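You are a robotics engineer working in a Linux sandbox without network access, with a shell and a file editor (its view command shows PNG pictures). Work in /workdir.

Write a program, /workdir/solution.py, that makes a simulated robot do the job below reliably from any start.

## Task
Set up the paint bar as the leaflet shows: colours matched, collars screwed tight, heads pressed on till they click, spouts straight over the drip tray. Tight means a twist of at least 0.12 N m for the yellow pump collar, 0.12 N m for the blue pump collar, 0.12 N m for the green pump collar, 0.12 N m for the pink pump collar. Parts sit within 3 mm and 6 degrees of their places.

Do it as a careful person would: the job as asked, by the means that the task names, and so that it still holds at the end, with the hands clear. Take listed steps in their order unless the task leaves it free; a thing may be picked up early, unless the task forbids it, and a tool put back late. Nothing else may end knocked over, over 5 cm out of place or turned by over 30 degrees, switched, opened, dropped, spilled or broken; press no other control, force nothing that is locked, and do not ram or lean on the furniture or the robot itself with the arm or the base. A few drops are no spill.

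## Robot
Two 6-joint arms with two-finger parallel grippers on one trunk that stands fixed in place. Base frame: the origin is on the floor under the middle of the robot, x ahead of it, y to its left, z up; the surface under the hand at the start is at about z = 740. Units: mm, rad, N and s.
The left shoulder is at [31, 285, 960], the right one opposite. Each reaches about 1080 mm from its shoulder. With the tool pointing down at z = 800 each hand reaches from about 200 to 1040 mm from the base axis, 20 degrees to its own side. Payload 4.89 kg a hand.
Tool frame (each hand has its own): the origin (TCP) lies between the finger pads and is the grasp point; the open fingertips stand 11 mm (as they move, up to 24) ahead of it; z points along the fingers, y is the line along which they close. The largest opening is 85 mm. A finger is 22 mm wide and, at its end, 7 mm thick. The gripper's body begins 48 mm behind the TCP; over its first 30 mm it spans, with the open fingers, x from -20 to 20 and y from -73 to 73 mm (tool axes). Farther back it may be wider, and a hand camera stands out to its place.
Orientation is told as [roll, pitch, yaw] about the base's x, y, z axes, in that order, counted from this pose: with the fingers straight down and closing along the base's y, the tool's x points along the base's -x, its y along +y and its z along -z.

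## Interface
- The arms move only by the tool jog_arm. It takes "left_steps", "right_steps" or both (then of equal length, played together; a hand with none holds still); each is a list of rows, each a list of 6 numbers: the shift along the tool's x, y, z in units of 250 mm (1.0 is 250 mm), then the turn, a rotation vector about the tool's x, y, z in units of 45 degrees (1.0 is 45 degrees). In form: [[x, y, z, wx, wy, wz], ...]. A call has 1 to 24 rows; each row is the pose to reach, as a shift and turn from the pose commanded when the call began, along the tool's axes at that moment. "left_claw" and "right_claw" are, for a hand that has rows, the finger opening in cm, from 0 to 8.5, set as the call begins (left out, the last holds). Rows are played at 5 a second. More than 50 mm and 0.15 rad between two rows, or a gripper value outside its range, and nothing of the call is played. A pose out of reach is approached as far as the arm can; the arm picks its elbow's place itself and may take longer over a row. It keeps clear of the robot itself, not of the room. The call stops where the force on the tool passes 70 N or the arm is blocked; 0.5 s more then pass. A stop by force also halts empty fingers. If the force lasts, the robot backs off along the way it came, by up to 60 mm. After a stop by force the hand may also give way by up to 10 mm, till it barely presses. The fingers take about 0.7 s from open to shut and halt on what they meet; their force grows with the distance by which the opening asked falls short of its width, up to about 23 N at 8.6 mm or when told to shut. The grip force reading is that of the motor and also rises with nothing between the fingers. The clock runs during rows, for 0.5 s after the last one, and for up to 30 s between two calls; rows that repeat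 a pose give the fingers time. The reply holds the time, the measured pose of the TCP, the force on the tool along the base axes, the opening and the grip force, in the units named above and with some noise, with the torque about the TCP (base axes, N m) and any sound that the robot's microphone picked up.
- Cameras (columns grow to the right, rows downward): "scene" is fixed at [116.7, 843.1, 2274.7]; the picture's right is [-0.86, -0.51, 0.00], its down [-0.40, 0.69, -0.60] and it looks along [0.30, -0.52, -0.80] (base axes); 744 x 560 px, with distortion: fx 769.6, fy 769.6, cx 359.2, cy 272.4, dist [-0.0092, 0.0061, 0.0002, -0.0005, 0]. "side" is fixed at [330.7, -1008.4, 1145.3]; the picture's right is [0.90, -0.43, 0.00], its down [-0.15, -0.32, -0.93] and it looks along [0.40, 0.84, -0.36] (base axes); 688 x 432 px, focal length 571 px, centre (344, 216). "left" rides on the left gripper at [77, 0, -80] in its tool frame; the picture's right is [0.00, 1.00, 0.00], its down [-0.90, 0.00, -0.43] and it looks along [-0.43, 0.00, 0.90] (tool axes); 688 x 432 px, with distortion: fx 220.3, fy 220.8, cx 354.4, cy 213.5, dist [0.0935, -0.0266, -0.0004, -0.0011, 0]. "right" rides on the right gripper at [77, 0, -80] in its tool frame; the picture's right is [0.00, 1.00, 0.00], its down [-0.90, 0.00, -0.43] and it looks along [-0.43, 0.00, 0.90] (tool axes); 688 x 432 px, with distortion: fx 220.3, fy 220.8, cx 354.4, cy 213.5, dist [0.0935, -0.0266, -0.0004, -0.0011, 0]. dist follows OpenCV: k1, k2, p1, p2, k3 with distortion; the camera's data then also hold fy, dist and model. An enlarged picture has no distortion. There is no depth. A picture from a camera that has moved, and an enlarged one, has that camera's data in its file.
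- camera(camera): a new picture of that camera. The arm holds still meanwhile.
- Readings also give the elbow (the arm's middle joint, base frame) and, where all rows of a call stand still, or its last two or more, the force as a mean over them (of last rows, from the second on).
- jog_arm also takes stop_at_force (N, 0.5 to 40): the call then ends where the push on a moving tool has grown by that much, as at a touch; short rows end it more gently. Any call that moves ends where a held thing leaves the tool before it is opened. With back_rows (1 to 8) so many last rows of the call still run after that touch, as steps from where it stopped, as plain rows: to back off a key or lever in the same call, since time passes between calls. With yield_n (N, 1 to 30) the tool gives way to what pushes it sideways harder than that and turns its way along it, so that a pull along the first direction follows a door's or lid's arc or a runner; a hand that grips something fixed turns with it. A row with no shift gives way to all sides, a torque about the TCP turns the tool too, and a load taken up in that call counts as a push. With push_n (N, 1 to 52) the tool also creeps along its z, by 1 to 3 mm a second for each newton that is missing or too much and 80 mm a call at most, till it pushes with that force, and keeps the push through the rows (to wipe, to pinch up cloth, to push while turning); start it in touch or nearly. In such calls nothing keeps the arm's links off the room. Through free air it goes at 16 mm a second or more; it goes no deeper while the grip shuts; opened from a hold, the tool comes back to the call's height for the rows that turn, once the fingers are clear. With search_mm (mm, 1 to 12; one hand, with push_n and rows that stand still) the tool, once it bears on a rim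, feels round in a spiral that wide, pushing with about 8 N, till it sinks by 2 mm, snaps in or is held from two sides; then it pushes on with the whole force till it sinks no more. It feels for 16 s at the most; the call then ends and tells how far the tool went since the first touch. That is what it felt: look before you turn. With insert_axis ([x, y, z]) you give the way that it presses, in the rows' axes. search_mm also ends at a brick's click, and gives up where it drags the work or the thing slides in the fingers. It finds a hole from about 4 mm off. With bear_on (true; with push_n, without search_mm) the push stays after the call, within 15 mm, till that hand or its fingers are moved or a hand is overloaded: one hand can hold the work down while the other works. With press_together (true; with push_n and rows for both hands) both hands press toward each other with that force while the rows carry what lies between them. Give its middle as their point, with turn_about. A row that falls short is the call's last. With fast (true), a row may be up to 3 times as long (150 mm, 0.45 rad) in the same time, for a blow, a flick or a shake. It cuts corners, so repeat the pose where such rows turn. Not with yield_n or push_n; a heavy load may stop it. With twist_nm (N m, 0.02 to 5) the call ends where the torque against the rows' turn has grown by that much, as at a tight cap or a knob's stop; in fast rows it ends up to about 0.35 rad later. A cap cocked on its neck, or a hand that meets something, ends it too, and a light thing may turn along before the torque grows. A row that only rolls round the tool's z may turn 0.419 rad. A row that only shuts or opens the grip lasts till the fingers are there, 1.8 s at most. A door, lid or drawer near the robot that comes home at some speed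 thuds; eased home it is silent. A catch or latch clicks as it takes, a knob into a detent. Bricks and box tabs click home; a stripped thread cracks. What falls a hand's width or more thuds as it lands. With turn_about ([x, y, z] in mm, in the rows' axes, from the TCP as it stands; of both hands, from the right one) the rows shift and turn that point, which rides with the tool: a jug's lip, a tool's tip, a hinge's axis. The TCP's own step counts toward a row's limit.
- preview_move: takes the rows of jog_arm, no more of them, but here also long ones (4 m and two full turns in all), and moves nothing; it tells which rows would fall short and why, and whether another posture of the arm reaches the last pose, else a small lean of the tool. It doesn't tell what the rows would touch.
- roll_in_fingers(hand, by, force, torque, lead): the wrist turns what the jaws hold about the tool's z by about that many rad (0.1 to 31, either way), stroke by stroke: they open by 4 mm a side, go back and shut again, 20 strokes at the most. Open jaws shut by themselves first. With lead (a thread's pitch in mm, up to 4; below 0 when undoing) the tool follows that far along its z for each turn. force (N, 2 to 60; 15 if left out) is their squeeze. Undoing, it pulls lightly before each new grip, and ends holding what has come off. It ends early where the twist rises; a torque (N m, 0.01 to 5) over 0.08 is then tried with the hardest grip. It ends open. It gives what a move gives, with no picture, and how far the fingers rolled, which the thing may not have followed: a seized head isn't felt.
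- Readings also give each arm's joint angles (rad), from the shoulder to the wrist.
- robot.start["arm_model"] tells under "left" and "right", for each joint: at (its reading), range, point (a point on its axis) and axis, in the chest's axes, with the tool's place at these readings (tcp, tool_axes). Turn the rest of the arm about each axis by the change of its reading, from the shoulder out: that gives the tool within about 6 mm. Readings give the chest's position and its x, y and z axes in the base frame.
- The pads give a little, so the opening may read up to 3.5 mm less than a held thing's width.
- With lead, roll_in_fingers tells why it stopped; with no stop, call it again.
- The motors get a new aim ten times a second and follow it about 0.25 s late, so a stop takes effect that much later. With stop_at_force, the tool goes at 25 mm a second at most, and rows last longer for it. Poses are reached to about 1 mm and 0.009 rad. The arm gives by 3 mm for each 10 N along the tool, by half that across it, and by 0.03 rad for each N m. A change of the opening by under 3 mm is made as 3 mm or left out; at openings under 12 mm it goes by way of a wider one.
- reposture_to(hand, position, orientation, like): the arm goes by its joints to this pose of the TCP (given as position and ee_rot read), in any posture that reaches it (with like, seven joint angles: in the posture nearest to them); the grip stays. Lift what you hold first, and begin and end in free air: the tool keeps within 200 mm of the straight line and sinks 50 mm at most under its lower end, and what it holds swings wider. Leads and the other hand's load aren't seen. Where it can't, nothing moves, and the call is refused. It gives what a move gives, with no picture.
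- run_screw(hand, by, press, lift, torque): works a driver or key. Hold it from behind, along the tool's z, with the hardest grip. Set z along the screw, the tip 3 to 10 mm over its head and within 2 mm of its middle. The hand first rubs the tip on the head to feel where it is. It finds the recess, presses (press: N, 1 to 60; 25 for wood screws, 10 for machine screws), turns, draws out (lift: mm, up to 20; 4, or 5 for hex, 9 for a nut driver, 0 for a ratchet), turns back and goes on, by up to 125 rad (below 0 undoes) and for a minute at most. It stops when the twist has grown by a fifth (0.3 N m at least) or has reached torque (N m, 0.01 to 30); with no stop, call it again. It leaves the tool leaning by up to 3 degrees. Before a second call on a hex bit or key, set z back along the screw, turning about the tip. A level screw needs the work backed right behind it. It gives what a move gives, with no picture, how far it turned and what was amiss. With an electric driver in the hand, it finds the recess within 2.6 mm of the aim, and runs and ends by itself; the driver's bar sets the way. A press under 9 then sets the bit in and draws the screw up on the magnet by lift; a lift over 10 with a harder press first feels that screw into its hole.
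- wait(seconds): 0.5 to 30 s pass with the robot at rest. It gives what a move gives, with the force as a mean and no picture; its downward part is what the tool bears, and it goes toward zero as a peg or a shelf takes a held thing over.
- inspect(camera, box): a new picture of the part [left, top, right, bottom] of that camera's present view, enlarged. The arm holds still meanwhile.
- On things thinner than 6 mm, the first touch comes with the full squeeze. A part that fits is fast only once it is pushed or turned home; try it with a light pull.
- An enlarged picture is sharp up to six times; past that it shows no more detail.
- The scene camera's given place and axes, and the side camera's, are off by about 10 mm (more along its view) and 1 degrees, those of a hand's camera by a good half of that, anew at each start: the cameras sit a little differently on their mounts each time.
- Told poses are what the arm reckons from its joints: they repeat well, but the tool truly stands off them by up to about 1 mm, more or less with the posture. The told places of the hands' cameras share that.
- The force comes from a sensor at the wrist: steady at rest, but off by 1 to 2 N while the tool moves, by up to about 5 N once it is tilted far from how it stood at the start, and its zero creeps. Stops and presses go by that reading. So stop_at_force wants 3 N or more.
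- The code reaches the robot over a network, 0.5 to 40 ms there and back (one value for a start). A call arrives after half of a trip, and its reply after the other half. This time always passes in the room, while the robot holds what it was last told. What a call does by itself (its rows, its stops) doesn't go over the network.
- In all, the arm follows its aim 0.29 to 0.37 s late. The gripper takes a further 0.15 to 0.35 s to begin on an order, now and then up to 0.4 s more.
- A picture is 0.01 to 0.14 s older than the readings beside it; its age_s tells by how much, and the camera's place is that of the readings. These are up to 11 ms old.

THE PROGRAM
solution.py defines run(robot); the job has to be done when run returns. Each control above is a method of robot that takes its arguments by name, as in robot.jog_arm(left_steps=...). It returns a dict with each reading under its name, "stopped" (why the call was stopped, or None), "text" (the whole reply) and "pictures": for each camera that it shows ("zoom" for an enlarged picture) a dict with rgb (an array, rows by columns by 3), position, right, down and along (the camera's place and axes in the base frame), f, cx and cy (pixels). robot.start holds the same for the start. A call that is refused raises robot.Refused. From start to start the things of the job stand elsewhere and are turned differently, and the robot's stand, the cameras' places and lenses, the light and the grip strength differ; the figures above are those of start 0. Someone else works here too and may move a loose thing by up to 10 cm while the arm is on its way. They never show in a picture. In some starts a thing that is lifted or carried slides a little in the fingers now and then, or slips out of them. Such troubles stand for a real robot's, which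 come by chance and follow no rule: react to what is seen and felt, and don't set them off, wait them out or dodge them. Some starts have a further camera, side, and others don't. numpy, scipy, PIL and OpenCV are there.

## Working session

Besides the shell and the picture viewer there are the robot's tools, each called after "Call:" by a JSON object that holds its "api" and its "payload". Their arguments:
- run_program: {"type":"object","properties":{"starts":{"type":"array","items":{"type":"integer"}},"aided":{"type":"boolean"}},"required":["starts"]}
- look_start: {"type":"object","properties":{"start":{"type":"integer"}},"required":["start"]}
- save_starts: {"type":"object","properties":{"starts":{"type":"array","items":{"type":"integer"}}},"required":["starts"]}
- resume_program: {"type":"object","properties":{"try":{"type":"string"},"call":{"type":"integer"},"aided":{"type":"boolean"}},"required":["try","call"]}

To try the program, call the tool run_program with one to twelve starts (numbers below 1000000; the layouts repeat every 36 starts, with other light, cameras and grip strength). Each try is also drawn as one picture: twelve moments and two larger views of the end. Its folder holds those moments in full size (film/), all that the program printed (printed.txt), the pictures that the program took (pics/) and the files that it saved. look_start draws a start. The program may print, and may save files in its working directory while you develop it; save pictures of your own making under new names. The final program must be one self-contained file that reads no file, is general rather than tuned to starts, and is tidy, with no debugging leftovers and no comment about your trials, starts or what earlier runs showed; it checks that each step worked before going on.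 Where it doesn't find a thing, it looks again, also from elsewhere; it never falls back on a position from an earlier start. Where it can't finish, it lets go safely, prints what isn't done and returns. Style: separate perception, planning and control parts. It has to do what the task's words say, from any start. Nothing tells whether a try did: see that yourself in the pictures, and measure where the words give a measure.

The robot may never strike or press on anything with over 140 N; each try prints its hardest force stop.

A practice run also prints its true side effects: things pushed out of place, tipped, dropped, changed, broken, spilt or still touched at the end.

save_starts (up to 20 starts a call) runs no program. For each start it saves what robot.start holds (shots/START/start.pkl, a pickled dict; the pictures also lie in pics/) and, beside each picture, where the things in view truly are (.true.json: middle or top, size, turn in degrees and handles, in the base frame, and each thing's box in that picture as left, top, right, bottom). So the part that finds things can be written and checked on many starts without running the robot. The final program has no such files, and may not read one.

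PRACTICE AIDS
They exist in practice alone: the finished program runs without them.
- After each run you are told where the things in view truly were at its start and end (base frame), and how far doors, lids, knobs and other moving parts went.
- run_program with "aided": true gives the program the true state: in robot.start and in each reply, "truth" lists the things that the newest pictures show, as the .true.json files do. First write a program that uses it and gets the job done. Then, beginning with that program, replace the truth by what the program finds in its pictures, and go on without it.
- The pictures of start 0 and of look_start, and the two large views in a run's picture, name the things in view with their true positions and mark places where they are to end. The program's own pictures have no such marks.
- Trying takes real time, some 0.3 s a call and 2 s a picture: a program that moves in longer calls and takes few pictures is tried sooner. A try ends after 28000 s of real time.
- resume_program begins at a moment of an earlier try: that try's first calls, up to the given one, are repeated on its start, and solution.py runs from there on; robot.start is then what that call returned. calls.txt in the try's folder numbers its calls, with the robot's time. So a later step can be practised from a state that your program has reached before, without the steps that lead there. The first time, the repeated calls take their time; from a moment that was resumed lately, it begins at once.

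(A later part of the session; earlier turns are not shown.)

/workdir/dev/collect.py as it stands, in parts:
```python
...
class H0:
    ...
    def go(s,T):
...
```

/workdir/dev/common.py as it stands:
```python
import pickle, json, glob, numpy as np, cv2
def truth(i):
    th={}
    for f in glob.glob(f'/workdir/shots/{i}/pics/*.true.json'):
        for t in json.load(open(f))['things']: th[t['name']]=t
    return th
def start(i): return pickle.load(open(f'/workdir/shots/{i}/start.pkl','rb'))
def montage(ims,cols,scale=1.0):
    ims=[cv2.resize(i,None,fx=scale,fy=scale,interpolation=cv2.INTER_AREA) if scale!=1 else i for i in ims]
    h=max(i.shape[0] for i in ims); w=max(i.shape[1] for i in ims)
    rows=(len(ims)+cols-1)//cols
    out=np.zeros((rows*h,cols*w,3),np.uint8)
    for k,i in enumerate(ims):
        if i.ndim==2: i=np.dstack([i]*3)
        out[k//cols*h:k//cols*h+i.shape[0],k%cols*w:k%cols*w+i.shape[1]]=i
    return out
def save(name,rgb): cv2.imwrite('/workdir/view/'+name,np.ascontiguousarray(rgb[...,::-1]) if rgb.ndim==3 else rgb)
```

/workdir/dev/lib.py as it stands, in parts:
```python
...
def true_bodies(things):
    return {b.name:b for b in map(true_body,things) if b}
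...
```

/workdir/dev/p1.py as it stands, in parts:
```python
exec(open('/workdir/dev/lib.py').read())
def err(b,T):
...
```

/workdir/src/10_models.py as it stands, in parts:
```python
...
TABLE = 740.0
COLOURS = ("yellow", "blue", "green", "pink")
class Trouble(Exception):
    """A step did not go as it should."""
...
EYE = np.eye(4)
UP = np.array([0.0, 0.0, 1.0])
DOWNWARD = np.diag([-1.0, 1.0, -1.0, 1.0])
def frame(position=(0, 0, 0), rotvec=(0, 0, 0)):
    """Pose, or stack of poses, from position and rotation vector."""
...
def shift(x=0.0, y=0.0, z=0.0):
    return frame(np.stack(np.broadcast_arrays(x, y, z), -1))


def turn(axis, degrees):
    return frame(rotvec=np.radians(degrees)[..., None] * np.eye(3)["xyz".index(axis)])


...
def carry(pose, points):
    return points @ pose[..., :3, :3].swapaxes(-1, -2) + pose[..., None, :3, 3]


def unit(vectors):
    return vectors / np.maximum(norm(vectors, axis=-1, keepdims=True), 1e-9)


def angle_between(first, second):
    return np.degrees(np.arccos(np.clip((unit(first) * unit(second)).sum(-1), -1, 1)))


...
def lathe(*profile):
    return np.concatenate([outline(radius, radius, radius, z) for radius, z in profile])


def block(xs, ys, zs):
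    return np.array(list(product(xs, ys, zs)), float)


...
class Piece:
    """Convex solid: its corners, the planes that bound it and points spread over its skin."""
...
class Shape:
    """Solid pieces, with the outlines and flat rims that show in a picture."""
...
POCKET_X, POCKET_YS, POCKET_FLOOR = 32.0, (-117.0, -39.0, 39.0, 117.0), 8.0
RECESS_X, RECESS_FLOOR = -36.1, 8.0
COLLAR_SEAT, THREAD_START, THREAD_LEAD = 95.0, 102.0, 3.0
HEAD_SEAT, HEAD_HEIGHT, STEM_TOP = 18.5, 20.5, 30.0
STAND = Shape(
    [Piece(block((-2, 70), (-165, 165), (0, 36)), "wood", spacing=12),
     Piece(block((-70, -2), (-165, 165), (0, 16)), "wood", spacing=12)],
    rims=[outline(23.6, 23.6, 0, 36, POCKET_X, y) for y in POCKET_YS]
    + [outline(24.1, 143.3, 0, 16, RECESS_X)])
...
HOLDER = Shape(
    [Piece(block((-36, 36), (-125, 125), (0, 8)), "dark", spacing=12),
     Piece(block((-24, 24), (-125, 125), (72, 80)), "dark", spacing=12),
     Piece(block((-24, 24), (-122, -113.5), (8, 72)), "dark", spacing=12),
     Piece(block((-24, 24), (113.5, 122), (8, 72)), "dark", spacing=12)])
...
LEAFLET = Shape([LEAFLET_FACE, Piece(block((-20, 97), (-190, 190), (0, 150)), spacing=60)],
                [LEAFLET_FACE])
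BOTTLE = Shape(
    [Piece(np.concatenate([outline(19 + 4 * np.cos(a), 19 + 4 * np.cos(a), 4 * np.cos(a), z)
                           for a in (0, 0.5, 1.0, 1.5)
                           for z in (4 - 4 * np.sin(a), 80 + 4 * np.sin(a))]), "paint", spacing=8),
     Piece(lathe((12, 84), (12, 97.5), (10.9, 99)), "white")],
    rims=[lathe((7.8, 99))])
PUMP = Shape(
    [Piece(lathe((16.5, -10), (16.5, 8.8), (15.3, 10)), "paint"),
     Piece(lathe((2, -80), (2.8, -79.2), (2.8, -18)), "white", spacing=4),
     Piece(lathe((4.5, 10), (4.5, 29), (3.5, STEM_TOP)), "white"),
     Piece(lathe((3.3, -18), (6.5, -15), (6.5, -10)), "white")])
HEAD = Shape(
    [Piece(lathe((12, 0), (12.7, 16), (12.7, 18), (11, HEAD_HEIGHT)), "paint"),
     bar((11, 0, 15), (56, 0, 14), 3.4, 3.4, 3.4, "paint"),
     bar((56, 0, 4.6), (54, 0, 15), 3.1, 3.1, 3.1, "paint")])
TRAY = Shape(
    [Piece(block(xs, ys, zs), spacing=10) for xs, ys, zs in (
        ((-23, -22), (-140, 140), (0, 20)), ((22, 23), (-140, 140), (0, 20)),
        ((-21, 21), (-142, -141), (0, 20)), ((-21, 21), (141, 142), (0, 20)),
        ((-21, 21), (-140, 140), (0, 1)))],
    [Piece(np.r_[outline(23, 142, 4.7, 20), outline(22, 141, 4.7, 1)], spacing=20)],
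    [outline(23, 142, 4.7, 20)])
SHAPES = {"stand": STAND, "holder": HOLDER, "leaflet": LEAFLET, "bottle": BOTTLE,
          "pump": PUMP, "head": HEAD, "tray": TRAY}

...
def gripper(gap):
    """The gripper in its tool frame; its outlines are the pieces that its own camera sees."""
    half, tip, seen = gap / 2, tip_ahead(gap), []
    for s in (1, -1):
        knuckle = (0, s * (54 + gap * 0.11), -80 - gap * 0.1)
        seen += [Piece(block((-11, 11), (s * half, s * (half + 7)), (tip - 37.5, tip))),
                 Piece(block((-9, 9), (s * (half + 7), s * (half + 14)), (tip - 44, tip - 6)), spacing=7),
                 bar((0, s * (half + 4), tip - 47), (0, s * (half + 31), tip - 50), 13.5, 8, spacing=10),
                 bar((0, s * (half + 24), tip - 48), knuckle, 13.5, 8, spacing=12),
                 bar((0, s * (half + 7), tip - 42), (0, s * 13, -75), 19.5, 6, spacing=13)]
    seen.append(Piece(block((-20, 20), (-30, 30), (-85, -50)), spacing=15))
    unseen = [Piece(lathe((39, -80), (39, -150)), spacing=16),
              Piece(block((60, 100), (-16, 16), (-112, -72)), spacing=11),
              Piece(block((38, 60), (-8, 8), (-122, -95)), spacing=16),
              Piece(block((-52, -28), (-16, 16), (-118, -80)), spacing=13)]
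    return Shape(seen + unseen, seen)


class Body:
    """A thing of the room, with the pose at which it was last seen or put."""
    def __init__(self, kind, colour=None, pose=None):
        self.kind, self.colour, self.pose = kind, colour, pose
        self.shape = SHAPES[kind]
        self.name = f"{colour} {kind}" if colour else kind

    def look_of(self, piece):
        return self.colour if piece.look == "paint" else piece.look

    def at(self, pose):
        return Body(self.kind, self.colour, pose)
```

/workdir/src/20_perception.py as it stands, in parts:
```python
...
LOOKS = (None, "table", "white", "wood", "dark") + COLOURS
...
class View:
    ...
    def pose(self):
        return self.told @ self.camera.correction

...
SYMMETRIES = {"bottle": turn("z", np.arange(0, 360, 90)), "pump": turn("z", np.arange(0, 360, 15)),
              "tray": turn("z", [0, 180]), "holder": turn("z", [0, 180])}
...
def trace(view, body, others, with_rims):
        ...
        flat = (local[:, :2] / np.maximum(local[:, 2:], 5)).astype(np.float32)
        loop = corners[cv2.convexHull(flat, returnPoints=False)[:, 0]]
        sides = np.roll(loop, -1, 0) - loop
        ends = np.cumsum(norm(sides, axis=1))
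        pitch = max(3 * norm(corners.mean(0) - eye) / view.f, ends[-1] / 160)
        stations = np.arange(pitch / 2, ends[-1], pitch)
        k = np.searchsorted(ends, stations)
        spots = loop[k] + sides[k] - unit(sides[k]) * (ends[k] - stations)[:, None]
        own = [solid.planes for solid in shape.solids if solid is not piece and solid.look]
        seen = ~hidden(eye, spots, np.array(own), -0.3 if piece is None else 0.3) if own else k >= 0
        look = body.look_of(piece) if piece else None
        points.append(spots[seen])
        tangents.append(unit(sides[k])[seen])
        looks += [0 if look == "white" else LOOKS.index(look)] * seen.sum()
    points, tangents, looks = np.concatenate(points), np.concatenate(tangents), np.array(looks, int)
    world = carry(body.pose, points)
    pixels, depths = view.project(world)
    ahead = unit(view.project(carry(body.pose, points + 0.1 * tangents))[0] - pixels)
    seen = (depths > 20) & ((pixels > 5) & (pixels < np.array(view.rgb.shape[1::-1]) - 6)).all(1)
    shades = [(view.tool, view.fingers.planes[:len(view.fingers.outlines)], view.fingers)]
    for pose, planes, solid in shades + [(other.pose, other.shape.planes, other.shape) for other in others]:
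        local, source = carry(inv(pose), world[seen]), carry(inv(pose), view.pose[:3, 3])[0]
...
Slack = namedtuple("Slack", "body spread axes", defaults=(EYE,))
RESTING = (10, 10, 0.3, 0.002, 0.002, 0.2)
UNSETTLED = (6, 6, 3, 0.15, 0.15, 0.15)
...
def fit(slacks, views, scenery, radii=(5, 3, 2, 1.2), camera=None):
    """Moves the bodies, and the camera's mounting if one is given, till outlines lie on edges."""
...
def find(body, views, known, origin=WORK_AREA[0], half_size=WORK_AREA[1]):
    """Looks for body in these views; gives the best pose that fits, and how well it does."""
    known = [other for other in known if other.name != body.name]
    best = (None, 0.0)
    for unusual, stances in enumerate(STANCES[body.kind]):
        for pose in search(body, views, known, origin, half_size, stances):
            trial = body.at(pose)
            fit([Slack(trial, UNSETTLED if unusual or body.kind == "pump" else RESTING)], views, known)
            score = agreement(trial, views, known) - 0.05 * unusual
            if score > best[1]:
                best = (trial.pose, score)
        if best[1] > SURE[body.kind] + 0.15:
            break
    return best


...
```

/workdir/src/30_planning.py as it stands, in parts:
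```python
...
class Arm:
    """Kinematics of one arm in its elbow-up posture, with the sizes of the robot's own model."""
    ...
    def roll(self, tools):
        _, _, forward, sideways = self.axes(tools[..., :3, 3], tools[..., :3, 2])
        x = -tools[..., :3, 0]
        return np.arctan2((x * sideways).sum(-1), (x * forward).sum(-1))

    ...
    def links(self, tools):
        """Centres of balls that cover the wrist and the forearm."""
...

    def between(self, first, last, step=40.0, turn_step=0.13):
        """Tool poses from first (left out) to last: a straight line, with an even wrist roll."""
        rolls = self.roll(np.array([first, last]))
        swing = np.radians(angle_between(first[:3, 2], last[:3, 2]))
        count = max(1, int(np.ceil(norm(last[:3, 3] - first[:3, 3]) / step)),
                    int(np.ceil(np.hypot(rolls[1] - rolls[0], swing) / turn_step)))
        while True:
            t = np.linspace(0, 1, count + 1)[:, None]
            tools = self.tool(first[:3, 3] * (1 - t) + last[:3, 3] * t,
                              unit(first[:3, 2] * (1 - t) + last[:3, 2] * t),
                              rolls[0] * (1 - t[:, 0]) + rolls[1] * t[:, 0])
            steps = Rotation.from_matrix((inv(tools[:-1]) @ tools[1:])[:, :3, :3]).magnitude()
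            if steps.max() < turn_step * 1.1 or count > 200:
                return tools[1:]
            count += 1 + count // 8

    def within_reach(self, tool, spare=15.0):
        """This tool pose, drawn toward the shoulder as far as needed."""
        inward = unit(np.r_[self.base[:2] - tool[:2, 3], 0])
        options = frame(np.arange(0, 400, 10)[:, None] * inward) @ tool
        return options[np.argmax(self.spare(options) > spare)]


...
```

View /workdir/view/a.png

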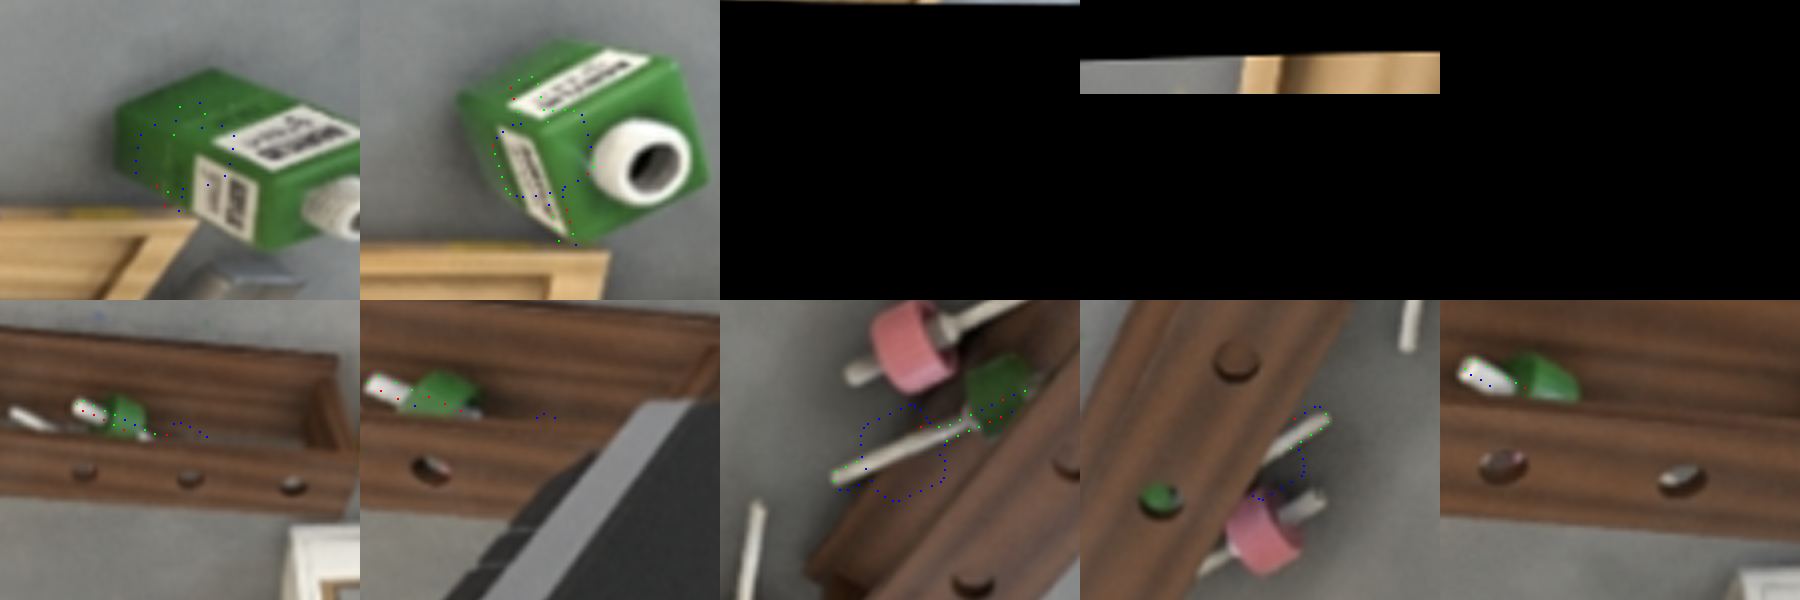

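View /workdir/view/b.png

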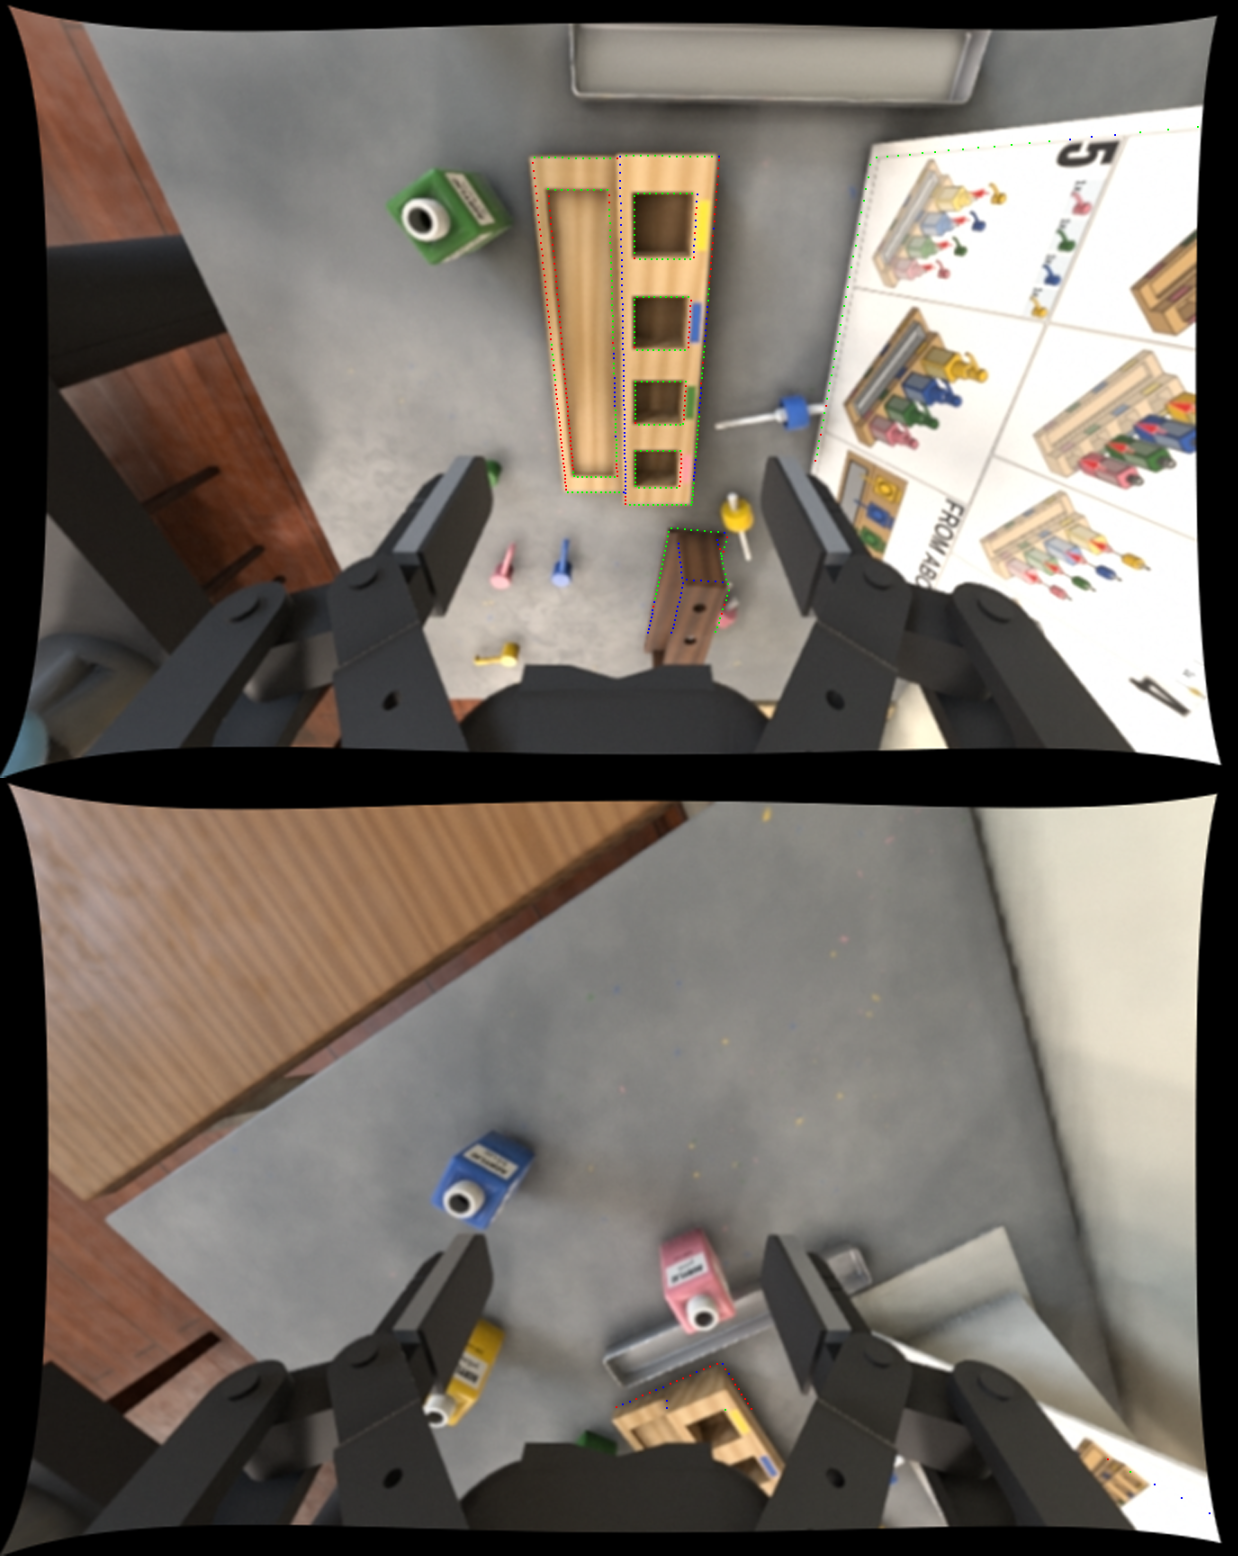

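```bash
cd /workdir/src && python - <<'EOF'
s=open('10_models.py').read()
s=s.replace('''     Piece(lathe((12, 84), (12, 97.5), (10.9, 99)), "white")],''','''     Piece(lathe((12, 84), (12, 97.5), (10.9, 99)))],''')
s=s.replace('''(2.8, -18)), "white", spacing=4)''','''(2.8, -18)), spacing=4)''').replace('''(3.5, STEM_TOP)), "white")''','''(3.5, STEM_TOP)))''').replace('''(6.5, -10)), "white")''','''(6.5, -10)))''')
s=s.replace('''    seen.append(Piece(block((-20, 20), (-30, 30), (-85, -50)), spacing=15))
    unseen = [Piece(lathe((39, -80), (39, -150)), spacing=16),''','''    seen.append(Piece(block((-18, 18), (-30, 30), (-85, -60)), spacing=30))
    unseen = [Piece(block((-20, 20), (-24, 24), (-80, -48)), spacing=14),
              Piece(lathe((39, -80), (39, -150)), spacing=16),''')
s=s.replace('''SHAPES = {"stand": STAND, "holder": HOLDER, "leaflet": LEAFLET, "bottle": BOTTLE,
          "pump": PUMP, "head": HEAD, "tray": TRAY}''','''# The wall behind the leaflet and what stands on the neighbouring tables, seen from the stand.
ROOM = Shape([Piece(block(xs, ys, (0, top)), spacing=2000) for xs, ys, top in (
    ((420, 600), (-900, 900), 1500), ((-200, 420), (740, 900), 280), ((-200, 420), (-900, -760), 280))], [])
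SHAPES = {"stand": STAND, "holder": HOLDER, "leaflet": LEAFLET, "bottle": BOTTLE,
          "pump": PUMP, "head": HEAD, "tray": TRAY, "room": ROOM}''')
open('10_models.py','w').write(s)
s=open('20_perception.py').read()
s=s.replace('''        own = [solid.planes for solid in shape.solids if solid is not piece and solid.look]
''','''        own = [solid.planes for solid in shape.solids if solid is not piece and solid in shape.outlines]
''')
s=s.replace('''        look = body.look_of(piece) if piece else None
''','').replace('''        looks += [0 if look == "white" else LOOKS.index(look)] * seen.sum()''','''        looks += [LOOKS.index(piece and body.look_of(piece))] * seen.sum()''')
s=s.replace('''            fit([Slack(trial, UNSETTLED if unusual or body.kind == "pump" else RESTING)], views, known)''','''            slack = Slack(trial, UNSETTLED if unusual or body.kind == "pump" else RESTING)
            fit([slack], views, known, (14, 8, 5, 3) if body.kind == "leaflet" else (5, 3, 2, 1.2))''')
open('20_perception.py','w').write(s)
s=open('30_planning.py').read()
a=s.index('    def between('); b=s.index('    def within_reach')
s=s[:a]+'''    def between(self, first, last, step=45.0, turn_step=0.135):
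        """Tool poses from first (left out) to last: a straight line, with an even wrist roll."""
        rolls = self.roll(np.array([first, last]))
        count = int(max(norm(last[:3, 3] - first[:3, 3]) / step, abs(rolls[1] - rolls[0]) / turn_step))
        while True:
            t = np.r_[0, np.arange(count + 1) + 0.5, count + 1][:, None] / (count + 1)
            tools = self.tool(first[:3, 3] * (1 - t) + last[:3, 3] * t,
                              unit(first[:3, 2] * (1 - t) + last[:3, 2] * t),
                              rolls[0] * (1 - t[:, 0]) + rolls[1] * t[:, 0])
            steps = Rotation.from_matrix((inv(tools[:-1]) @ tools[1:])[:, :3, :3]).magnitude()
            if steps.max() < turn_step or count > 200:
                return tools[1:]
            count += 1 + count // 8

'''+s[b:]
s+='''

def distances(points, bodies, cap):
    """For each set in a stack of point sets, the least distance to the bodies, up to cap."""
    least = np.full(len(points), float(cap))
    low, high = points.min((0, 1)) - cap, points.max((0, 1)) + cap
    for body in bodies:
        box = carry(body.pose, body.shape.box)
        if (box.min(0) > high).any() or (box.max(0) < low).any():
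            continue
        local = carry(inv(body.pose), points)
        near = ((local > body.shape.low - cap) & (local < body.shape.high + cap)).all(-1)
        planes = body.shape.planes
        gaps = np.tensordot(local[near], planes[..., :3], (1, 2)) + planes[..., 3]
        np.minimum.at(least, np.nonzero(near)[0], gaps.max(-1).min(-1, initial=cap))
    return least


def clearance(arm, tools, gap, bodies, load=None, cap=10.0):
    """At each tool pose, the room between arm and bodies, and between arm and table.

    A load is a shape and its pose in the tool frame; it counts as part of the arm."""
    skin = gripper(round(gap)).skin
    points = carry(tools, np.r_[skin, carry(load[1], load[0].skin)] if load else skin)
    balls, radius = arm.links(tools), arm.LINK_RADIUS
    return (np.minimum(distances(points, bodies, cap), distances(balls, bodies, cap + radius) - radius),
            np.minimum(points[..., 2].min(-1), balls[..., 2].min(-1) - radius) - TABLE)


def crowding(arm, tools, gap, bodies):
    """Cost of taking the gripper through these poses; infinite where it would not get through."""
    if arm.spare(tools).min() < 0:
        return np.inf
    room, height = (values.min() for values in clearance(arm, tools, gap, bodies))
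    return np.inf if min(room, height) < 0.8 else max(8 - room, 0) ** 2 / 8 + max(2.5 - height, 0)


def plan_route(arm, start, goal, gap, bodies, load=None):
    """Rows of tool poses from start to goal that pass well over the things on the table."""
    ends = np.array([start, goal])
    rooms, heights = clearance(arm, ends, gap, bodies, load, 22)
    slack = min(arm.spare(ends).min() - 1, 0)

    def passable(stops):
        legs = list(zip(stops[:-1], stops[1:]))
        tools = np.concatenate([arm.between(first, last, 22, 0.135) for first, last in legs])
        if arm.spare(tools).min() < slack:
            return False
        away = norm(tools[:, None, :3, 3] - ends[:, :3, 3], axis=-1)
        aside = norm(tools[:, None, :2, 3] - ends[:, :2, 3], axis=-1)
        room, height = clearance(arm, tools, gap, bodies, load, 22)
        return ((room >= np.minimum((0.7 * rooms - 1 + 0.12 * away).min(1), 20)).all()
                and (height >= np.minimum((0.6 * np.minimum(heights, 60) - 1 + 0.5 * aside).min(1), 110)).all())

    def options():
        yield []
        lowest = ends[:, 2, 3] - heights
        for height in (125, 165, 210, 280):
            raised = [arm.within_reach(shift(z=max(low + height - end[2, 3], 0)) @ end, 3)
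                      for end, low in zip(ends, lowest)]
            yield raised[1:]
            yield raised[:1]
            yield raised
        chance = np.random.default_rng(0)
        for _ in range(150):
            stops = []
            for end in ends:
                position = end[:3, 3] + chance.uniform((-200, -120, 20), (40, 120, 280))
                pointing = unit(end[:3, 2] - UP * chance.uniform(0, 2))
                stops.append(arm.within_reach(arm.tool(position, pointing, arm.roll(end)), 3))
            yield stops

    for stops in options():
        stops = [start] + [stop for stop in stops if norm(stop - ends, axis=(1, 2)).min() > 5] + [goal]
        if passable(stops):
            return np.concatenate([arm.between(first, last) for first, last in zip(stops[:-1], stops[1:])])
    raise Trouble(f"no free way for the {arm.name} hand")


# The tool's pose in the thing's frame, the width between the pads, the opening on the way in,
# how much worse than the best grasp it is, and whether the thing can be fitted with it.
Grasp = namedtuple("Grasp", "tool width opening cost fitting")


def pinches(point, yaws, leans, back, width, cost=0.0, fitting=True, axes=EYE, margins=(20, 9)):
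    """Grasps round a point, with the TCP this far short of it, from many directions."""
    return [Grasp(frame(point) @ turn("z", yaw) @ axes @ turn("y", -lean) @ DOWNWARD @ shift(z=-back),
                  width, width + margin, cost + 2.0 * rank, fitting)
            for yaw, lean, (rank, margin) in product(yaws, leans, enumerate(margins))]


def both_ways(*angles):
    return sorted({sign * angle for angle in angles for sign in (1, -1)})


@lru_cache(maxsize=None)
def grasps_of(kind):
    round_about, sideways = range(0, 360, 15), (turn("x", 90), turn("x", -90))
    if kind == "bottle":
        faces, leans = (0, 90, 180, 270), both_ways(0, 12, 24, 36, 48, 60)
        return (pinches((0, 0, 66), faces, leans, 8, 46)
                + pinches((0, 0, 52), faces, both_ways(48, 60, 90, 120), 10, 46, 2)
                + pinches((0, 0, 68), faces, leans, 24, 46, 4, False)
                + pinches((0, 0, 68), [face + skew for face in faces for skew in (-15, 15)],
                          both_ways(48, 54, 60), 24, 46, 8, False, margins=(30,)))
    if kind == "pump":
        leans = both_ways(0, 15, 25, 35, 45, 55, 65, 75, 90, 105, 120, 135)
        return (pinches((0, 0, 0), round_about, leans, 14, 33, margins=(17, 8))
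                + pinches((0, 0, 22), round_about, leans, 17, 9, 3, False, margins=(14,))
                + [grasp for z in (-36, -66) for grasp in
                   pinches((0, 0, z), round_about, leans[:7] + leans[-7:], 18, 5.6, 3 - z / 40, False, margins=(14,))]
                + [grasp for axes in sideways for grasp in
                   pinches((0, 0, 0), round_about, (0,), 32.5, 20, 4, False, axes, (12,))])
    if kind == "head":
        return ([grasp for lean, skew in product(both_ways(0, 15, 30, 45, 60), (0, -22, 22)) for grasp in
                 pinches((0, 0, 10 + abs(lean) / 7), (skew, 180 + skew), (lean,), 16.5, 24, abs(skew) / 15,
                         margins=(18, 9))]
                + pinches((0, 0, 8), (0, 180), both_ways(120, 135, 150, 180), 17, 24, 2, False)
                + pinches((38, 0, 14), (0, 180), both_ways(0, 30, 45), 18, 7, 6, False, margins=(12,)))
    return [grasp for x, y, lean in product((-22.5, 22.5), (0, -25, 25), both_ways(0, 15, 30)) for grasp in
            pinches((x, y, 18 + abs(lean) / 7), (90, 270), (lean,), 15, 1, abs(y) / 12, margins=(24, 14))]


STANDOFF = 60.0
BACKING = shift(z=-np.array([0, 12, 25, 40, STANDOFF]))

# Who carries, with which grasp, along which shifts away from the pick-up, and to which pose.
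Transfer = namedtuple("Transfer", "arm grasp exit goal cost")
# Poses that a thing may end at, the straight way down to them, and the bodies that it may touch.
Target = namedtuple("Target", "poses rise partners fitting")


def plan_pick(arm, body, grasp, others):
    """Cost of this grasp, and the shifts that take the thing out into the open."""
    tool = body.pose @ grasp.tool
    cost = crowding(arm, tool @ BACKING, grasp.opening, others)
    if cost < np.inf:
        cost = max(cost, crowding(arm, tool[None], grasp.width, others))
    if cost == np.inf or distances(carry(tool @ BACKING, gripper(round(grasp.opening)).skin), [body], 2).min() < 0.8:
        return np.inf, None
    skin = carry(body.pose, body.shape.skin)
    touch = min(distances(skin[None], others, 2)[0] - 1, 0)
    back, axis = -tool[:3, 2], body.pose[:3, 2]
    inward = unit(np.r_[arm.base[:2] - tool[:2, 3], 0])
    level = [way for way in (back * (1, 1, 0), axis * (1, 1, 0), -axis * (1, 1, 0)) if norm(way) > 0.3]
    ways = [UP * 45, UP * 100, unit(UP + inward) * 60, back * 70, unit(back + UP) * 70, axis * 100]
    ways += [unit(way) * length + UP * 8 for length in (70, 130) for way in level]
    for rank, way in enumerate(ways):
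        steps = UP * 4 + np.linspace(0, 1, 2 + int(norm(way) // 12))[:, None] * way
        above = steps[-1] + UP * np.arange(0, 100, 15)[:, None]
        if way[2] > 0 and distances(skin + steps[:, None], others, 2).min() > touch \\
                and distances(skin + above[:, None], others, 6).min() > 5:
            crowded = crowding(arm, frame(steps) @ tool, grasp.width, others)
            if crowded < np.inf:
                return max(cost, crowded) + 0.3 * rank, frame(steps[[0, -1]])
    return np.inf, None


def release_gap(grasp):
    return min(grasp.opening, grasp.width + 12)


def plan_transfer(body, target, arms, scenery, active=None):
    """The best way to carry body to the target with one grasp, or None."""
    others = [other for other in scenery if other.name != body.name]
    grasps = [grasp for grasp in grasps_of(body.kind) if (grasp.fitting or not target.fitting)
              and body.pose[2, :3] @ grasp.tool[:3, 2] < -0.45]
    if not grasps or not len(target.poses):
        return None
    holds = np.array([grasp.tool for grasp in grasps])
    picks, places = body.pose @ holds, target.poses[None] @ holds[:, None]
    leans = [angle_between(tools[..., :3, 2], -UP) for tools in (picks, places)]
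    base = (np.array([grasp.cost for grasp in grasps]) + (leans[0] / 40) ** 2)[:, None]
    base = base + np.where(leans[1] > 62, np.inf, leans[1] / 12 if target.fitting else (leans[1] / 40) ** 2)
    if target.fitting:
        base = base + 0.7 * (1 + places[..., 0, 0])
    queue = []
    for arm in arms:
        spare = np.minimum(np.minimum(arm.spare(picks), arm.spare(picks @ BACKING[-1]))[:, None],
                           np.minimum(arm.spare(places), arm.spare(shift(z=target.rise) @ places)))
        rolls = arm.roll(picks)[:, None], arm.roll(places)
        costs = base + np.where(spare < (5 if target.fitting else 0), np.inf, np.maximum(25 - spare, 0) / 6)
        costs += 0.15 * np.abs(rolls[0] - rolls[1]) + 3 * np.maximum(np.maximum(*map(np.abs, rolls)) - 2.6, 0)
        costs += 1.5 * (arm is not active)
        queue += [(row.min(), i, arm, row) for i, row in enumerate(costs) if row.min() < np.inf]
    best = Transfer(None, None, None, None, np.inf)
    for least, i, arm, row in sorted(queue, key=lambda entry: entry[0]):
        if least >= best.cost:
            break
        pick_cost, way_out = plan_pick(arm, body, grasps[i], others)
        for k in np.argsort(row)[:12]:
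            if pick_cost + row[k] >= best.cost:
                break
            lowering = shift(z=np.linspace(0, target.rise, 4)) @ places[i, k]
            leaving = np.r_[lowering, places[i, k] @ BACKING[1:]]
            cost = pick_cost + row[k] + 0.5 * crowding(arm, leaving, release_gap(grasps[i]), others)
            if cost < best.cost:
                best = Transfer(arm, grasps[i], way_out, target.poses[k], cost)
    return best if best.arm else None


def in_the_way(body, target, scenery):
    """The bodies that lie where this one has to go."""
    skin = carry(shift(z=np.linspace(0, target.rise, 4)) @ target.poses[0], body.shape.skin)
    return [other for other in scenery if other.name != body.name and other not in target.partners
            and distances(skin, [other], 2).min() < 1]


RESTS = {"bottle": [EYE], "tray": [EYE], "head": [EYE],
         "pump": list(shift(z=16.5) @ turn("y", 90) @ SYMMETRIES["pump"])}


def free_spots(body, stand, scenery):
    """Places on the table in front of the stand with room for body and hand, best first."""
    others = [other for other in scenery if other.name != body.name]
    spots = block(stand.pose[0, 3] - np.arange(130, 300, 20), np.arange(-460, 461, 20), (TABLE + 10,))
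    spots = spots[spots[:, 0] > 380]
    room = distances(spots[:, None], others, 200) - (150 if body.kind == "tray" else 60)
    worth = np.minimum(room, 50) - 0.12 * np.abs(spots[:, 1] - stand.pose[1, 3]) - 0.05 * np.abs(spots[:, 0] - 620)
    chosen = []
    for spot in spots[np.argsort(-worth)][room[np.argsort(-worth)] > 0] - UP * 10:
        if all(norm(spot - other) > 110 for other in chosen):
            chosen.append(spot)
    return chosen[:4]


def plan_relay(body, target, arms, stand, scenery, active=None):
    """A transfer to a free spot from which body can go on to the target, if one is given."""
    others = [other for other in scenery if other.name != body.name]
    rests = np.array(RESTS[body.kind])
    middle = frame(-carry(rests[0], body.shape.box).mean(0) * (1, 1, 0))
    best = None
    for spot in free_spots(body, stand, scenery):
        poses = []
        for yaw in range(0, 360, 30):
            lying = frame(spot) @ turn("z", yaw) @ middle @ rests
            onward = target and plan_transfer(body.at(lying[0]), target, arms, scenery)
            if (onward or not target) and distances(carry(lying[:1], body.shape.skin), others, 30)[0] > 20:
                poses.append((onward.cost if onward else 0.0, lying))
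        good = [lying for cost, lying in poses if cost < min(entry[0] for entry in poses) + 4]
        for choice in (good, [lying for _, lying in poses]) if poses else ():
            best = best or plan_transfer(body, Target(np.concatenate(choice), 40, (), False), arms, scenery, active)
        if best:
            return best
    return None


# Tool poses for one clockwise stroke round an upright axis, and how far apart they are.
Stroke = namedtuple("Stroke", "arm grip start span")


def plan_stroke(pump, arms, scenery, active=None):
    """The hand, grip and wrist sweep with which to turn an upright pump's collar."""
    others = [other for other in scenery if other.name != pump.name]
    angles, best = np.arange(0, 720, 5), (np.inf, None)
    for arm, lean in product(arms, both_ways(0, 10, 20, 30)):
        grip = turn("y", -lean) @ DOWNWARD @ shift(z=-16 - abs(lean) / 6)
        tools = frame(pump.pose[:3, 3]) @ turn("z", angles) @ grip
        spare = np.min([arm.spare(shift(z=z) @ tools) for z in (-8, 10)], 0)
        fine = (spare > 6) & (arm.spare(shift(z=25) @ tools @ shift(z=-20)) > -5 * abs(lean))
        if fine.any():
            fine[fine] = clearance(arm, shift(z=-7) @ tools[fine], 44, [o for o in others if o.colour != pump.colour])[0] > 3
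        edges = np.flatnonzero(np.diff(np.r_[0, fine, 0])).reshape(-1, 2)
        for first, last in edges:
            span = angles[last - 1] - angles[first]
            cost = abs(lean) / 5 + 900 / max(span, 1) + 1.5 * (arm is not active) + max(20 - spare[first:last].min(), 0) / 10
            if span >= 40 and cost < best[0]:
                best = (cost, Stroke(arm, grip, angles[last - 1], span))
    return best[1]
'''
open('30_planning.py','w').write(s)
EOF
cd ../dev && cat >> lib.py <<'EOF'
def true_scene(i):
    th=truth(i); B=true_bodies(th.values()); S=B['stand'].pose
    if 'holder' not in B: B['holder']=Body('holder',None,shift(949,-306,TABLE)) if i==4 else None
    if B['holder'] is None: del B['holder']
    if 'leaflet' not in B: B['leaflet']=Body('leaflet',None,S@shift(315,-25,0))
    B['room']=Body('room',None,S)
    if i==14: B['green pump'].pose=B['green pump'].pose@shift(z=-50)@turn('x',180)
    return B
def level_pump(b):
    z=b.pose[:3,2]; y=unit(np.cross(UP,z)) if abs(z[2])<.999 else b.pose[:3,1]
    b.pose=b.pose.copy(); b.pose[:3,:3]=np.c_[np.cross(y,z),y,z]
EOF
cat > pl1.py <<'EOF'
exec(open('/workdir/dev/lib.py').read())
def target(b,B):
    S=B['stand']; 
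    if b.kind=='bottle': return Target(S.pose@shift(POCKET_X,POCKET_YS[3-COLOURS.index(b.colour)],8)@SYMMETRIES['bottle'],60,(S,),True)
    if b.kind=='pump': return Target(frame(B[b.colour+' bottle'].pose[:3,3])@shift(z=THREAD_START)@SYMMETRIES['pump'],100,(S,B[b.colour+' bottle']),True)
    if b.kind=='head': return Target((frame(B[b.colour+' pump'].pose[:3,3])@shift(z=HEAD_SEAT)@turn('z',180))[None],40,(B[b.colour+' pump'],),True)
    return Target(S.pose@shift(RECESS_X,0,8)@SYMMETRIES['tray'],40,(S,),True)
def desc(p,b):
    pk=b.pose@p.grasp.tool; pl=p.goal@p.grasp.tool
    return f"{p.arm.name[0]} w{p.grasp.width:.0f}/{p.grasp.opening:.0f} {angle_between(pk[:3,2],-UP):.0f}>{angle_between(pl[:3,2],-UP):.0f} c{p.cost:.0f}"
for i in map(int,sys.argv[1:]) if sys.argv[1:] else range(36):
    B=true_scene(i); s=start(i); arms=[Arm(h,s) for h in('left','right')]; t0=time.time(); out=[]; active=None
    if len(B)<17: out.append(f'({len(B)} bodies)')
    for b in B.values():
        if b.kind=='pump': level_pump(b)
    for kind in('bottle','pump','tray','head'):
        todo=[b for b in B.values() if b.kind==kind]
        while todo:
            sc=list(B.values())
            plans=[(plan_transfer(b,target(b,B),arms,sc,active),b) for b in todo]; plans=[(p,b) for p,b in plans if p]
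            relay=False
            if not plans:
                plans=[(plan_relay(b,target(b,B),arms,B['stand'],sc,active),b) for b in todo]; plans=[(p,b) for p,b in plans if p]; relay=True
            if not plans: out.append('FAIL '+','.join(b.name for b in todo)); 
            if not plans:
                for b in todo: b.pose=target(b,B).poses[0]
                break
            p,b=min(plans,key=lambda e:e[0].cost); active=p.arm
            w=in_the_way(b,target(b,B),sc)
            if w: out.append(f'WAY {b.name}:{[x.name for x in w]}')
            if relay or p.cost>11: out.append(('relay ' if relay else '')+b.name+' '+desc(p,b))
            pk=b.pose@p.grasp.tool
            try: plan_route(p.arm,p.exit[-1]@pk,shift(z=40 if relay else target(b,B).rise)@p.goal@p.grasp.tool,p.grasp.width,[o for o in sc if o is not b],(b.shape,inv(p.grasp.tool)))
            except Trouble: out.append('NOROUTE '+b.name)
            b.pose=p.goal
            if kind=='pump' and relay: level_pump(b)
            if not relay:
                todo.remove(b)
                if kind=='pump':
                    st=plan_stroke(b,arms,sc,active)
                    if not st: out.append('NOSTROKE '+b.name)
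                    else:
                        active=st.arm
                        if st.span<300: out.append(f'stroke {b.colour} {st.span} lean {angle_between(st.grip[:3,2],-UP):.0f}')
                    b.pose=shift(z=-7)@b.pose
    print(i,f'{time.time()-t0:.0f}s','; '.join(out),flush=True)
EOF
(python pl1.py $(seq 0 2 35) > /tmp/o1 2>&1 & python pl1.py $(seq 1 2 35) > /tmp/o2 2>&1; wait); sort -n /tmp/o1 /tmp/o2
```

```text
Still running in the background as job /tmp/bash_jobs.1000/a7685bed08e7 (pid 2261).
```

```bash
sort -n /tmp/o1 /tmp/o2
```

```text
(no output)
```

```bash
kill -- -$(cat /tmp/bash_jobs.1000/a7685bed08e7/pid); cd /workdir/dev && sed -i 's/        while todo:/        for _ in range(8):\n            if not todo: break/' pl1.py && sed -i 's/    print(i,f/    print(i,f/' pl1.py && timeout 250 python pl1.py 3
```

```text
3 210s yellow pump r w33/50 35>55 c13; relay pink pump r w33/50 0>0 c0; FAIL tray
```

```bash
cd /workdir/dev && cat > /tmp/t4.py <<'EOF'
src=open('/workdir/dev/pl1.py').read(); exec(src[:src.index('for i in map')])
B=true_scene(3); s=start(3); arms=[Arm(h,s) for h in('left','right')]; sc=list(B.values())
b=B['tray']; others=[o for o in sc if o is not b]
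for g in grasps_of('tray')[:40:2]:
    tool=b.pose@g.tool
    print(tool[:3,3],arms[0].spare(tool),[x.min().round(1) for x in clearance(arms[0],tool@BACKING,g.opening,others)],distances(carry(tool @ BACKING, gripper(round(g.opening)).skin), [b], 5).min())
import cProfile
for b in B.values():
    if b.kind=='pump': level_pump(b)
for n in('yellow pump','pink pump','blue head','green bottle'):
    t=time.time(); p=plan_transfer(B[n],target(B[n],B),arms,sc); print(n,p and desc(p,B[n]),time.time()-t)
EOF
timeout 250 python /tmp/t4.py
```

```text
[808.09 153.03 775.28] 225.9743557333628 [np.float64(5.6), np.float64(8.9)] 5.0
[823.05 154.08 775.28] -16.063237088717074 [np.float64(10.0), np.float64(8.9)] 5.0
[811.7  153.28 774.63] 178.8964143884407 [np.float64(10.0), np.float64(8.5)] 5.0
[819.44 153.83 774.63] 51.918619269215924 [np.float64(10.0), np.float64(8.5)] 5.0
[815.57 153.55 773.  ] -100.0 [np.float64(10.0), np.float64(8.8)] 5.0
[815.57 153.55 773.  ] 118.82241524281017 [np.float64(10.0), np.float64(8.8)] 5.0
[819.44 153.83 774.63] -100.0 [np.float64(10.0), np.float64(8.5)] 5.0
[811.7  153.28 774.63] 178.8964143884407 [np.float64(10.0), np.float64(8.5)] 5.0
[823.05 154.08 775.28] -100.0 [np.float64(2.3), np.float64(8.9)] 5.0
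[808.09 153.03 775.28] 225.9743557333628 [np.float64(5.6), np.float64(8.9)] 5.0
[833.03 154.78 775.28] -100.0 [np.float64(10.0), np.float64(8.9)] 5.0
[847.99 155.82 775.28] -39.738261478003324 [np.float64(6.7), np.float64(8.9)] 5.0
[836.64 155.03 774.63] 155.88795636580323 [np.float64(10.0), np.float64(8.5)] 5.0
[844.38 155.57 774.63] 28.457009873017682 [np.float64(10.0), np.float64(8.5)] 5.0
[840.51 155.3  773.  ] -100.0 [np.float64(10.0), np.float64(8.8)] 5.0
[840.51 155.3  773.  ] 95.57750990338309 [np.float64(10.0), np.float64(8.8)] 5.0
[844.38 155.57 774.63] -100.0 [np.float64(3.7), np.float64(8.5)] 5.0
[836.64 155.03 774.63] 155.88795636580323 [np.float64(10.0), np.float64(8.5)] 5.0
[847.99 155.82 775.28] -100.0 [np.float64(2.2), np.float64(8.9)] 5.0
[833.03 154.78 775.28] 203.27626518755392 [np.float64(10.0), np.float64(8.9)] 5.0
yellow pump None 0.28728508949279785
pink pump None 0.12450003623962402
blue head r w24/42 0>0 c2 0.04062795639038086
green bottle l w46/66 0>0 c2 0.04583597183227539
```

```bash
cd /workdir/dev && sed -i 's/pinches((x, y, 18 + abs(lean) \/ 7), (90, 270), (lean,), 15, 1,/pinches((x, y, 20 + abs(lean) \/ 7), (90, 270), (lean,), 15, 1,/' ../src/30_planning.py && (timeout 500 python pl1.py $(seq 0 2 35) > /tmp/o1 2>&1 & timeout 500 python pl1.py $(seq 1 2 35) > /tmp/o2 2>&1; wait); sort -n /tmp/o1 /tmp/o2
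```

```text
0 65s relay yellow pump r w33/50 2>0 c0; relay blue pump r w33/50 17>15 c2
1 102s relay yellow pump r w33/50 2>0 c2; relay blue pump r w6/20 2>0 c5; relay pink pump r w6/20 0>0 c4
2 68s relay pink pump r w33/50 2>0 c0; relay yellow pump r w9/23 15>0 c3
3 45s yellow pump r w33/50 35>55 c13; relay pink pump r w33/50 0>0 c0
4 91s relay green pump r w33/50 13>15 c1; relay blue pump r w6/20 0>0 c5; relay yellow pump r w20/32 15>0 c7; pink head r w24/42 15>15 c11; FAIL green head
5 235s relay pink pump r w33/50 2>0 c2; relay blue pump r w33/50 17>15 c0; FAIL green pump
6 116s relay pink pump r w33/50 2>0 c2; relay blue pump r w33/50 15>0 c1; relay yellow pump r w33/50 17>15 c2; relay green pump r w20/32 15>0 c4
7 44s relay green pump r w6/20 15>0 c4
9 65s yellow pump l w33/41 43>45 c11; relay blue pump l w33/50 2>0 c0; relay pink pump l w6/20 0>0 c4
```

```bash
cd /workdir/dev && OMP_NUM_THREADS=1 timeout 300 python -m cProfile -s tottime pl1.py 3 | head -22; python -c "
import numpy; numpy.show_config()" | grep -i -A3 '"blas"' | head; env | grep -i thread
```

```text
3 25s yellow pump r w33/50 35>55 c13; relay pink pump r w33/50 0>0 c0
         5543268 function calls (5526457 primitive calls) in 26.198 seconds

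   Ordered by: internal time

   ncalls  tottime  percall  cumtime  percall filename:lineno(function)
   368121   13.515    0.000   13.515    0.000 {method 'reduce' of 'numpy.ufunc' objects}
     5280    3.688    0.001   21.129    0.004 30_planning.py:98(distances)
    97013    1.614    0.000    1.651    0.000 10_models.py:57(carry)
    14716    1.595    0.000    1.743    0.000 numeric.py:1002(tensordot)
     8441    0.439    0.000    1.910    0.000 30_planning.py:25(axes)
    22266    0.389    0.000    1.214    0.000 numeric.py:1556(cross)
    14772    0.299    0.000    0.299    0.000 {method 'nonzero' of 'numpy.ndarray' objects}
   133596    0.259    0.000    0.404    0.000 numeric.py:1420(normalize_axis_tuple)
    14716    0.208    0.000    0.208    0.000 {method 'at' of 'numpy.ufunc' objects}
       45    0.187    0.004   13.696    0.304 30_planning.py:258(plan_transfer)
    14975    0.182    0.000    0.365    0.000 _linalg.py:557(inv)
    66798    0.178    0.000    0.665    0.000 numeric.py:1482(moveaxis)
    14638    0.173    0.000    0.351    0.000 10_models.py:34(frame)
    29140    0.144    0.000    0.367    0.000 _linalg.py:2623(norm)
     2259    0.130    0.000    0.685    0.000 30_planning.py:58(links)
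    15451    0.127    0.000    0.143    0.000 shape_base.py:380(stack)
    "blas": {
      "name": "scipy-openblas",
      "found": true,
      "version": "0.3.30",
numpy/__config__.py:155: UserWarning: Install `pyyaml` for better output
  warnings.warn("Install `pyyaml` for better output", stacklevel=1)
```

```bash
cd /workdir/src && python - <<'EOF'
s=open('30_planning.py').read()
a=s.index('def distances('); b=s.index('def clearance(')
s=s[:a]+'''def distances(points, bodies, cap):
    """For each set in a stack of point sets, the least distance to the bodies, up to cap."""
    flat = np.ascontiguousarray(points.reshape(-1, 3).T, np.float32)
    least = np.full(flat.shape[1], cap, np.float32)
    low, high = flat.min(1) - cap, flat.max(1) + cap
    for body in bodies:
        if (body.low > high).any() or (body.high < low).any():
            continue
        near = np.flatnonzero(((flat > body.low[:, None] - cap) & (flat < body.high[:, None] + cap)).all(0))
        if len(near):
            gaps = body.planes[..., :3] @ flat[:, near] + body.planes[..., 3:]
            least[near] = np.minimum(least[near], gaps.max(1).min(0))
    return least.reshape(len(points), -1).min(1)


'''+s[b:]
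s=s.replace('''    balls, radius = arm.links(tools), arm.LINK_RADIUS
''','''    balls, radius = arm.links(tools), arm.LINK_RADIUS
''')
open('30_planning.py','w').write(s)
s=open('10_models.py').read()
s=s.replace('''        self.kind, self.colour, self.pose = kind, colour, pose
        self.shape = SHAPES[kind]
        self.name = f"{colour} {kind}" if colour else kind
''','''        self.kind, self.colour, self.shape = kind, colour, SHAPES[kind]
        self.name = f"{colour} {kind}" if colour else kind
        self.pose = pose

    @property
    def pose(self):
        return self._pose

    @pose.setter
    def pose(self, pose):
        self._pose = pose
        if pose is not None:
            box = carry(pose, self.shape.box).astype(np.float32)
            self.low, self.high = box.min(0), box.max(0)
            self.planes = (self.shape.planes @ inv(pose)).astype(np.float32)
''')
open('10_models.py','w').write(s)
EOF
cd ../dev; sed -i 's/    b.pose=b.pose.copy(); b.pose\[:3,:3\]=np.c_\[np.cross(y,z),y,z\]/    P=b.pose.copy(); P[:3,:3]=np.c_[np.cross(y,z),y,z]; b.pose=P/' lib.py; sed -i '1i import os; os.environ["OMP_NUM_THREADS"]="1"; os.environ["OPENBLAS_NUM_THREADS"]="1"' lib.py;  timeout 300 python -m cProfile -s tottime pl1.py 3 | head -22
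```

```text
3 6s yellow pump r w33/50 35>55 c13; relay pink pump r w33/50 0>0 c0
         4435692 function calls (4418878 primitive calls) in 7.245 seconds

   Ordered by: internal time

   ncalls  tottime  percall  cumtime  percall filename:lineno(function)
     5280    1.634    0.000    2.483    0.000 30_planning.py:98(distances)
   247915    0.931    0.000    0.931    0.000 {method 'reduce' of 'numpy.ufunc' objects}
     8441    0.398    0.000    1.727    0.000 30_planning.py:25(axes)
    22266    0.366    0.000    1.133    0.000 numeric.py:1556(cross)
   133596    0.242    0.000    0.376    0.000 numeric.py:1420(normalize_axis_tuple)
     3208    0.239    0.000    0.242    0.000 10_models.py:57(carry)
    66798    0.165    0.000    0.615    0.000 numeric.py:1482(moveaxis)
       45    0.163    0.004    4.610    0.102 30_planning.py:257(plan_transfer)
    14638    0.157    0.000    0.318    0.000 10_models.py:34(frame)
    29134    0.133    0.000    0.348    0.000 _linalg.py:2623(norm)
    91/88    0.125    0.001    0.136    0.002 {built-in method _imp.create_dynamic}
     2259    0.116    0.000    0.613    0.000 30_planning.py:58(links)
    49193    0.110    0.000    0.110    0.000 {method 'astype' of 'numpy.ndarray' objects}
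    15451    0.106    0.000    0.124    0.000 shape_base.py:380(stack)
     2783    0.105    0.000    1.655    0.001 30_planning.py:48(spare)
      505    0.074    0.000    0.074    0.000 {built-in method marshal.loads}
```

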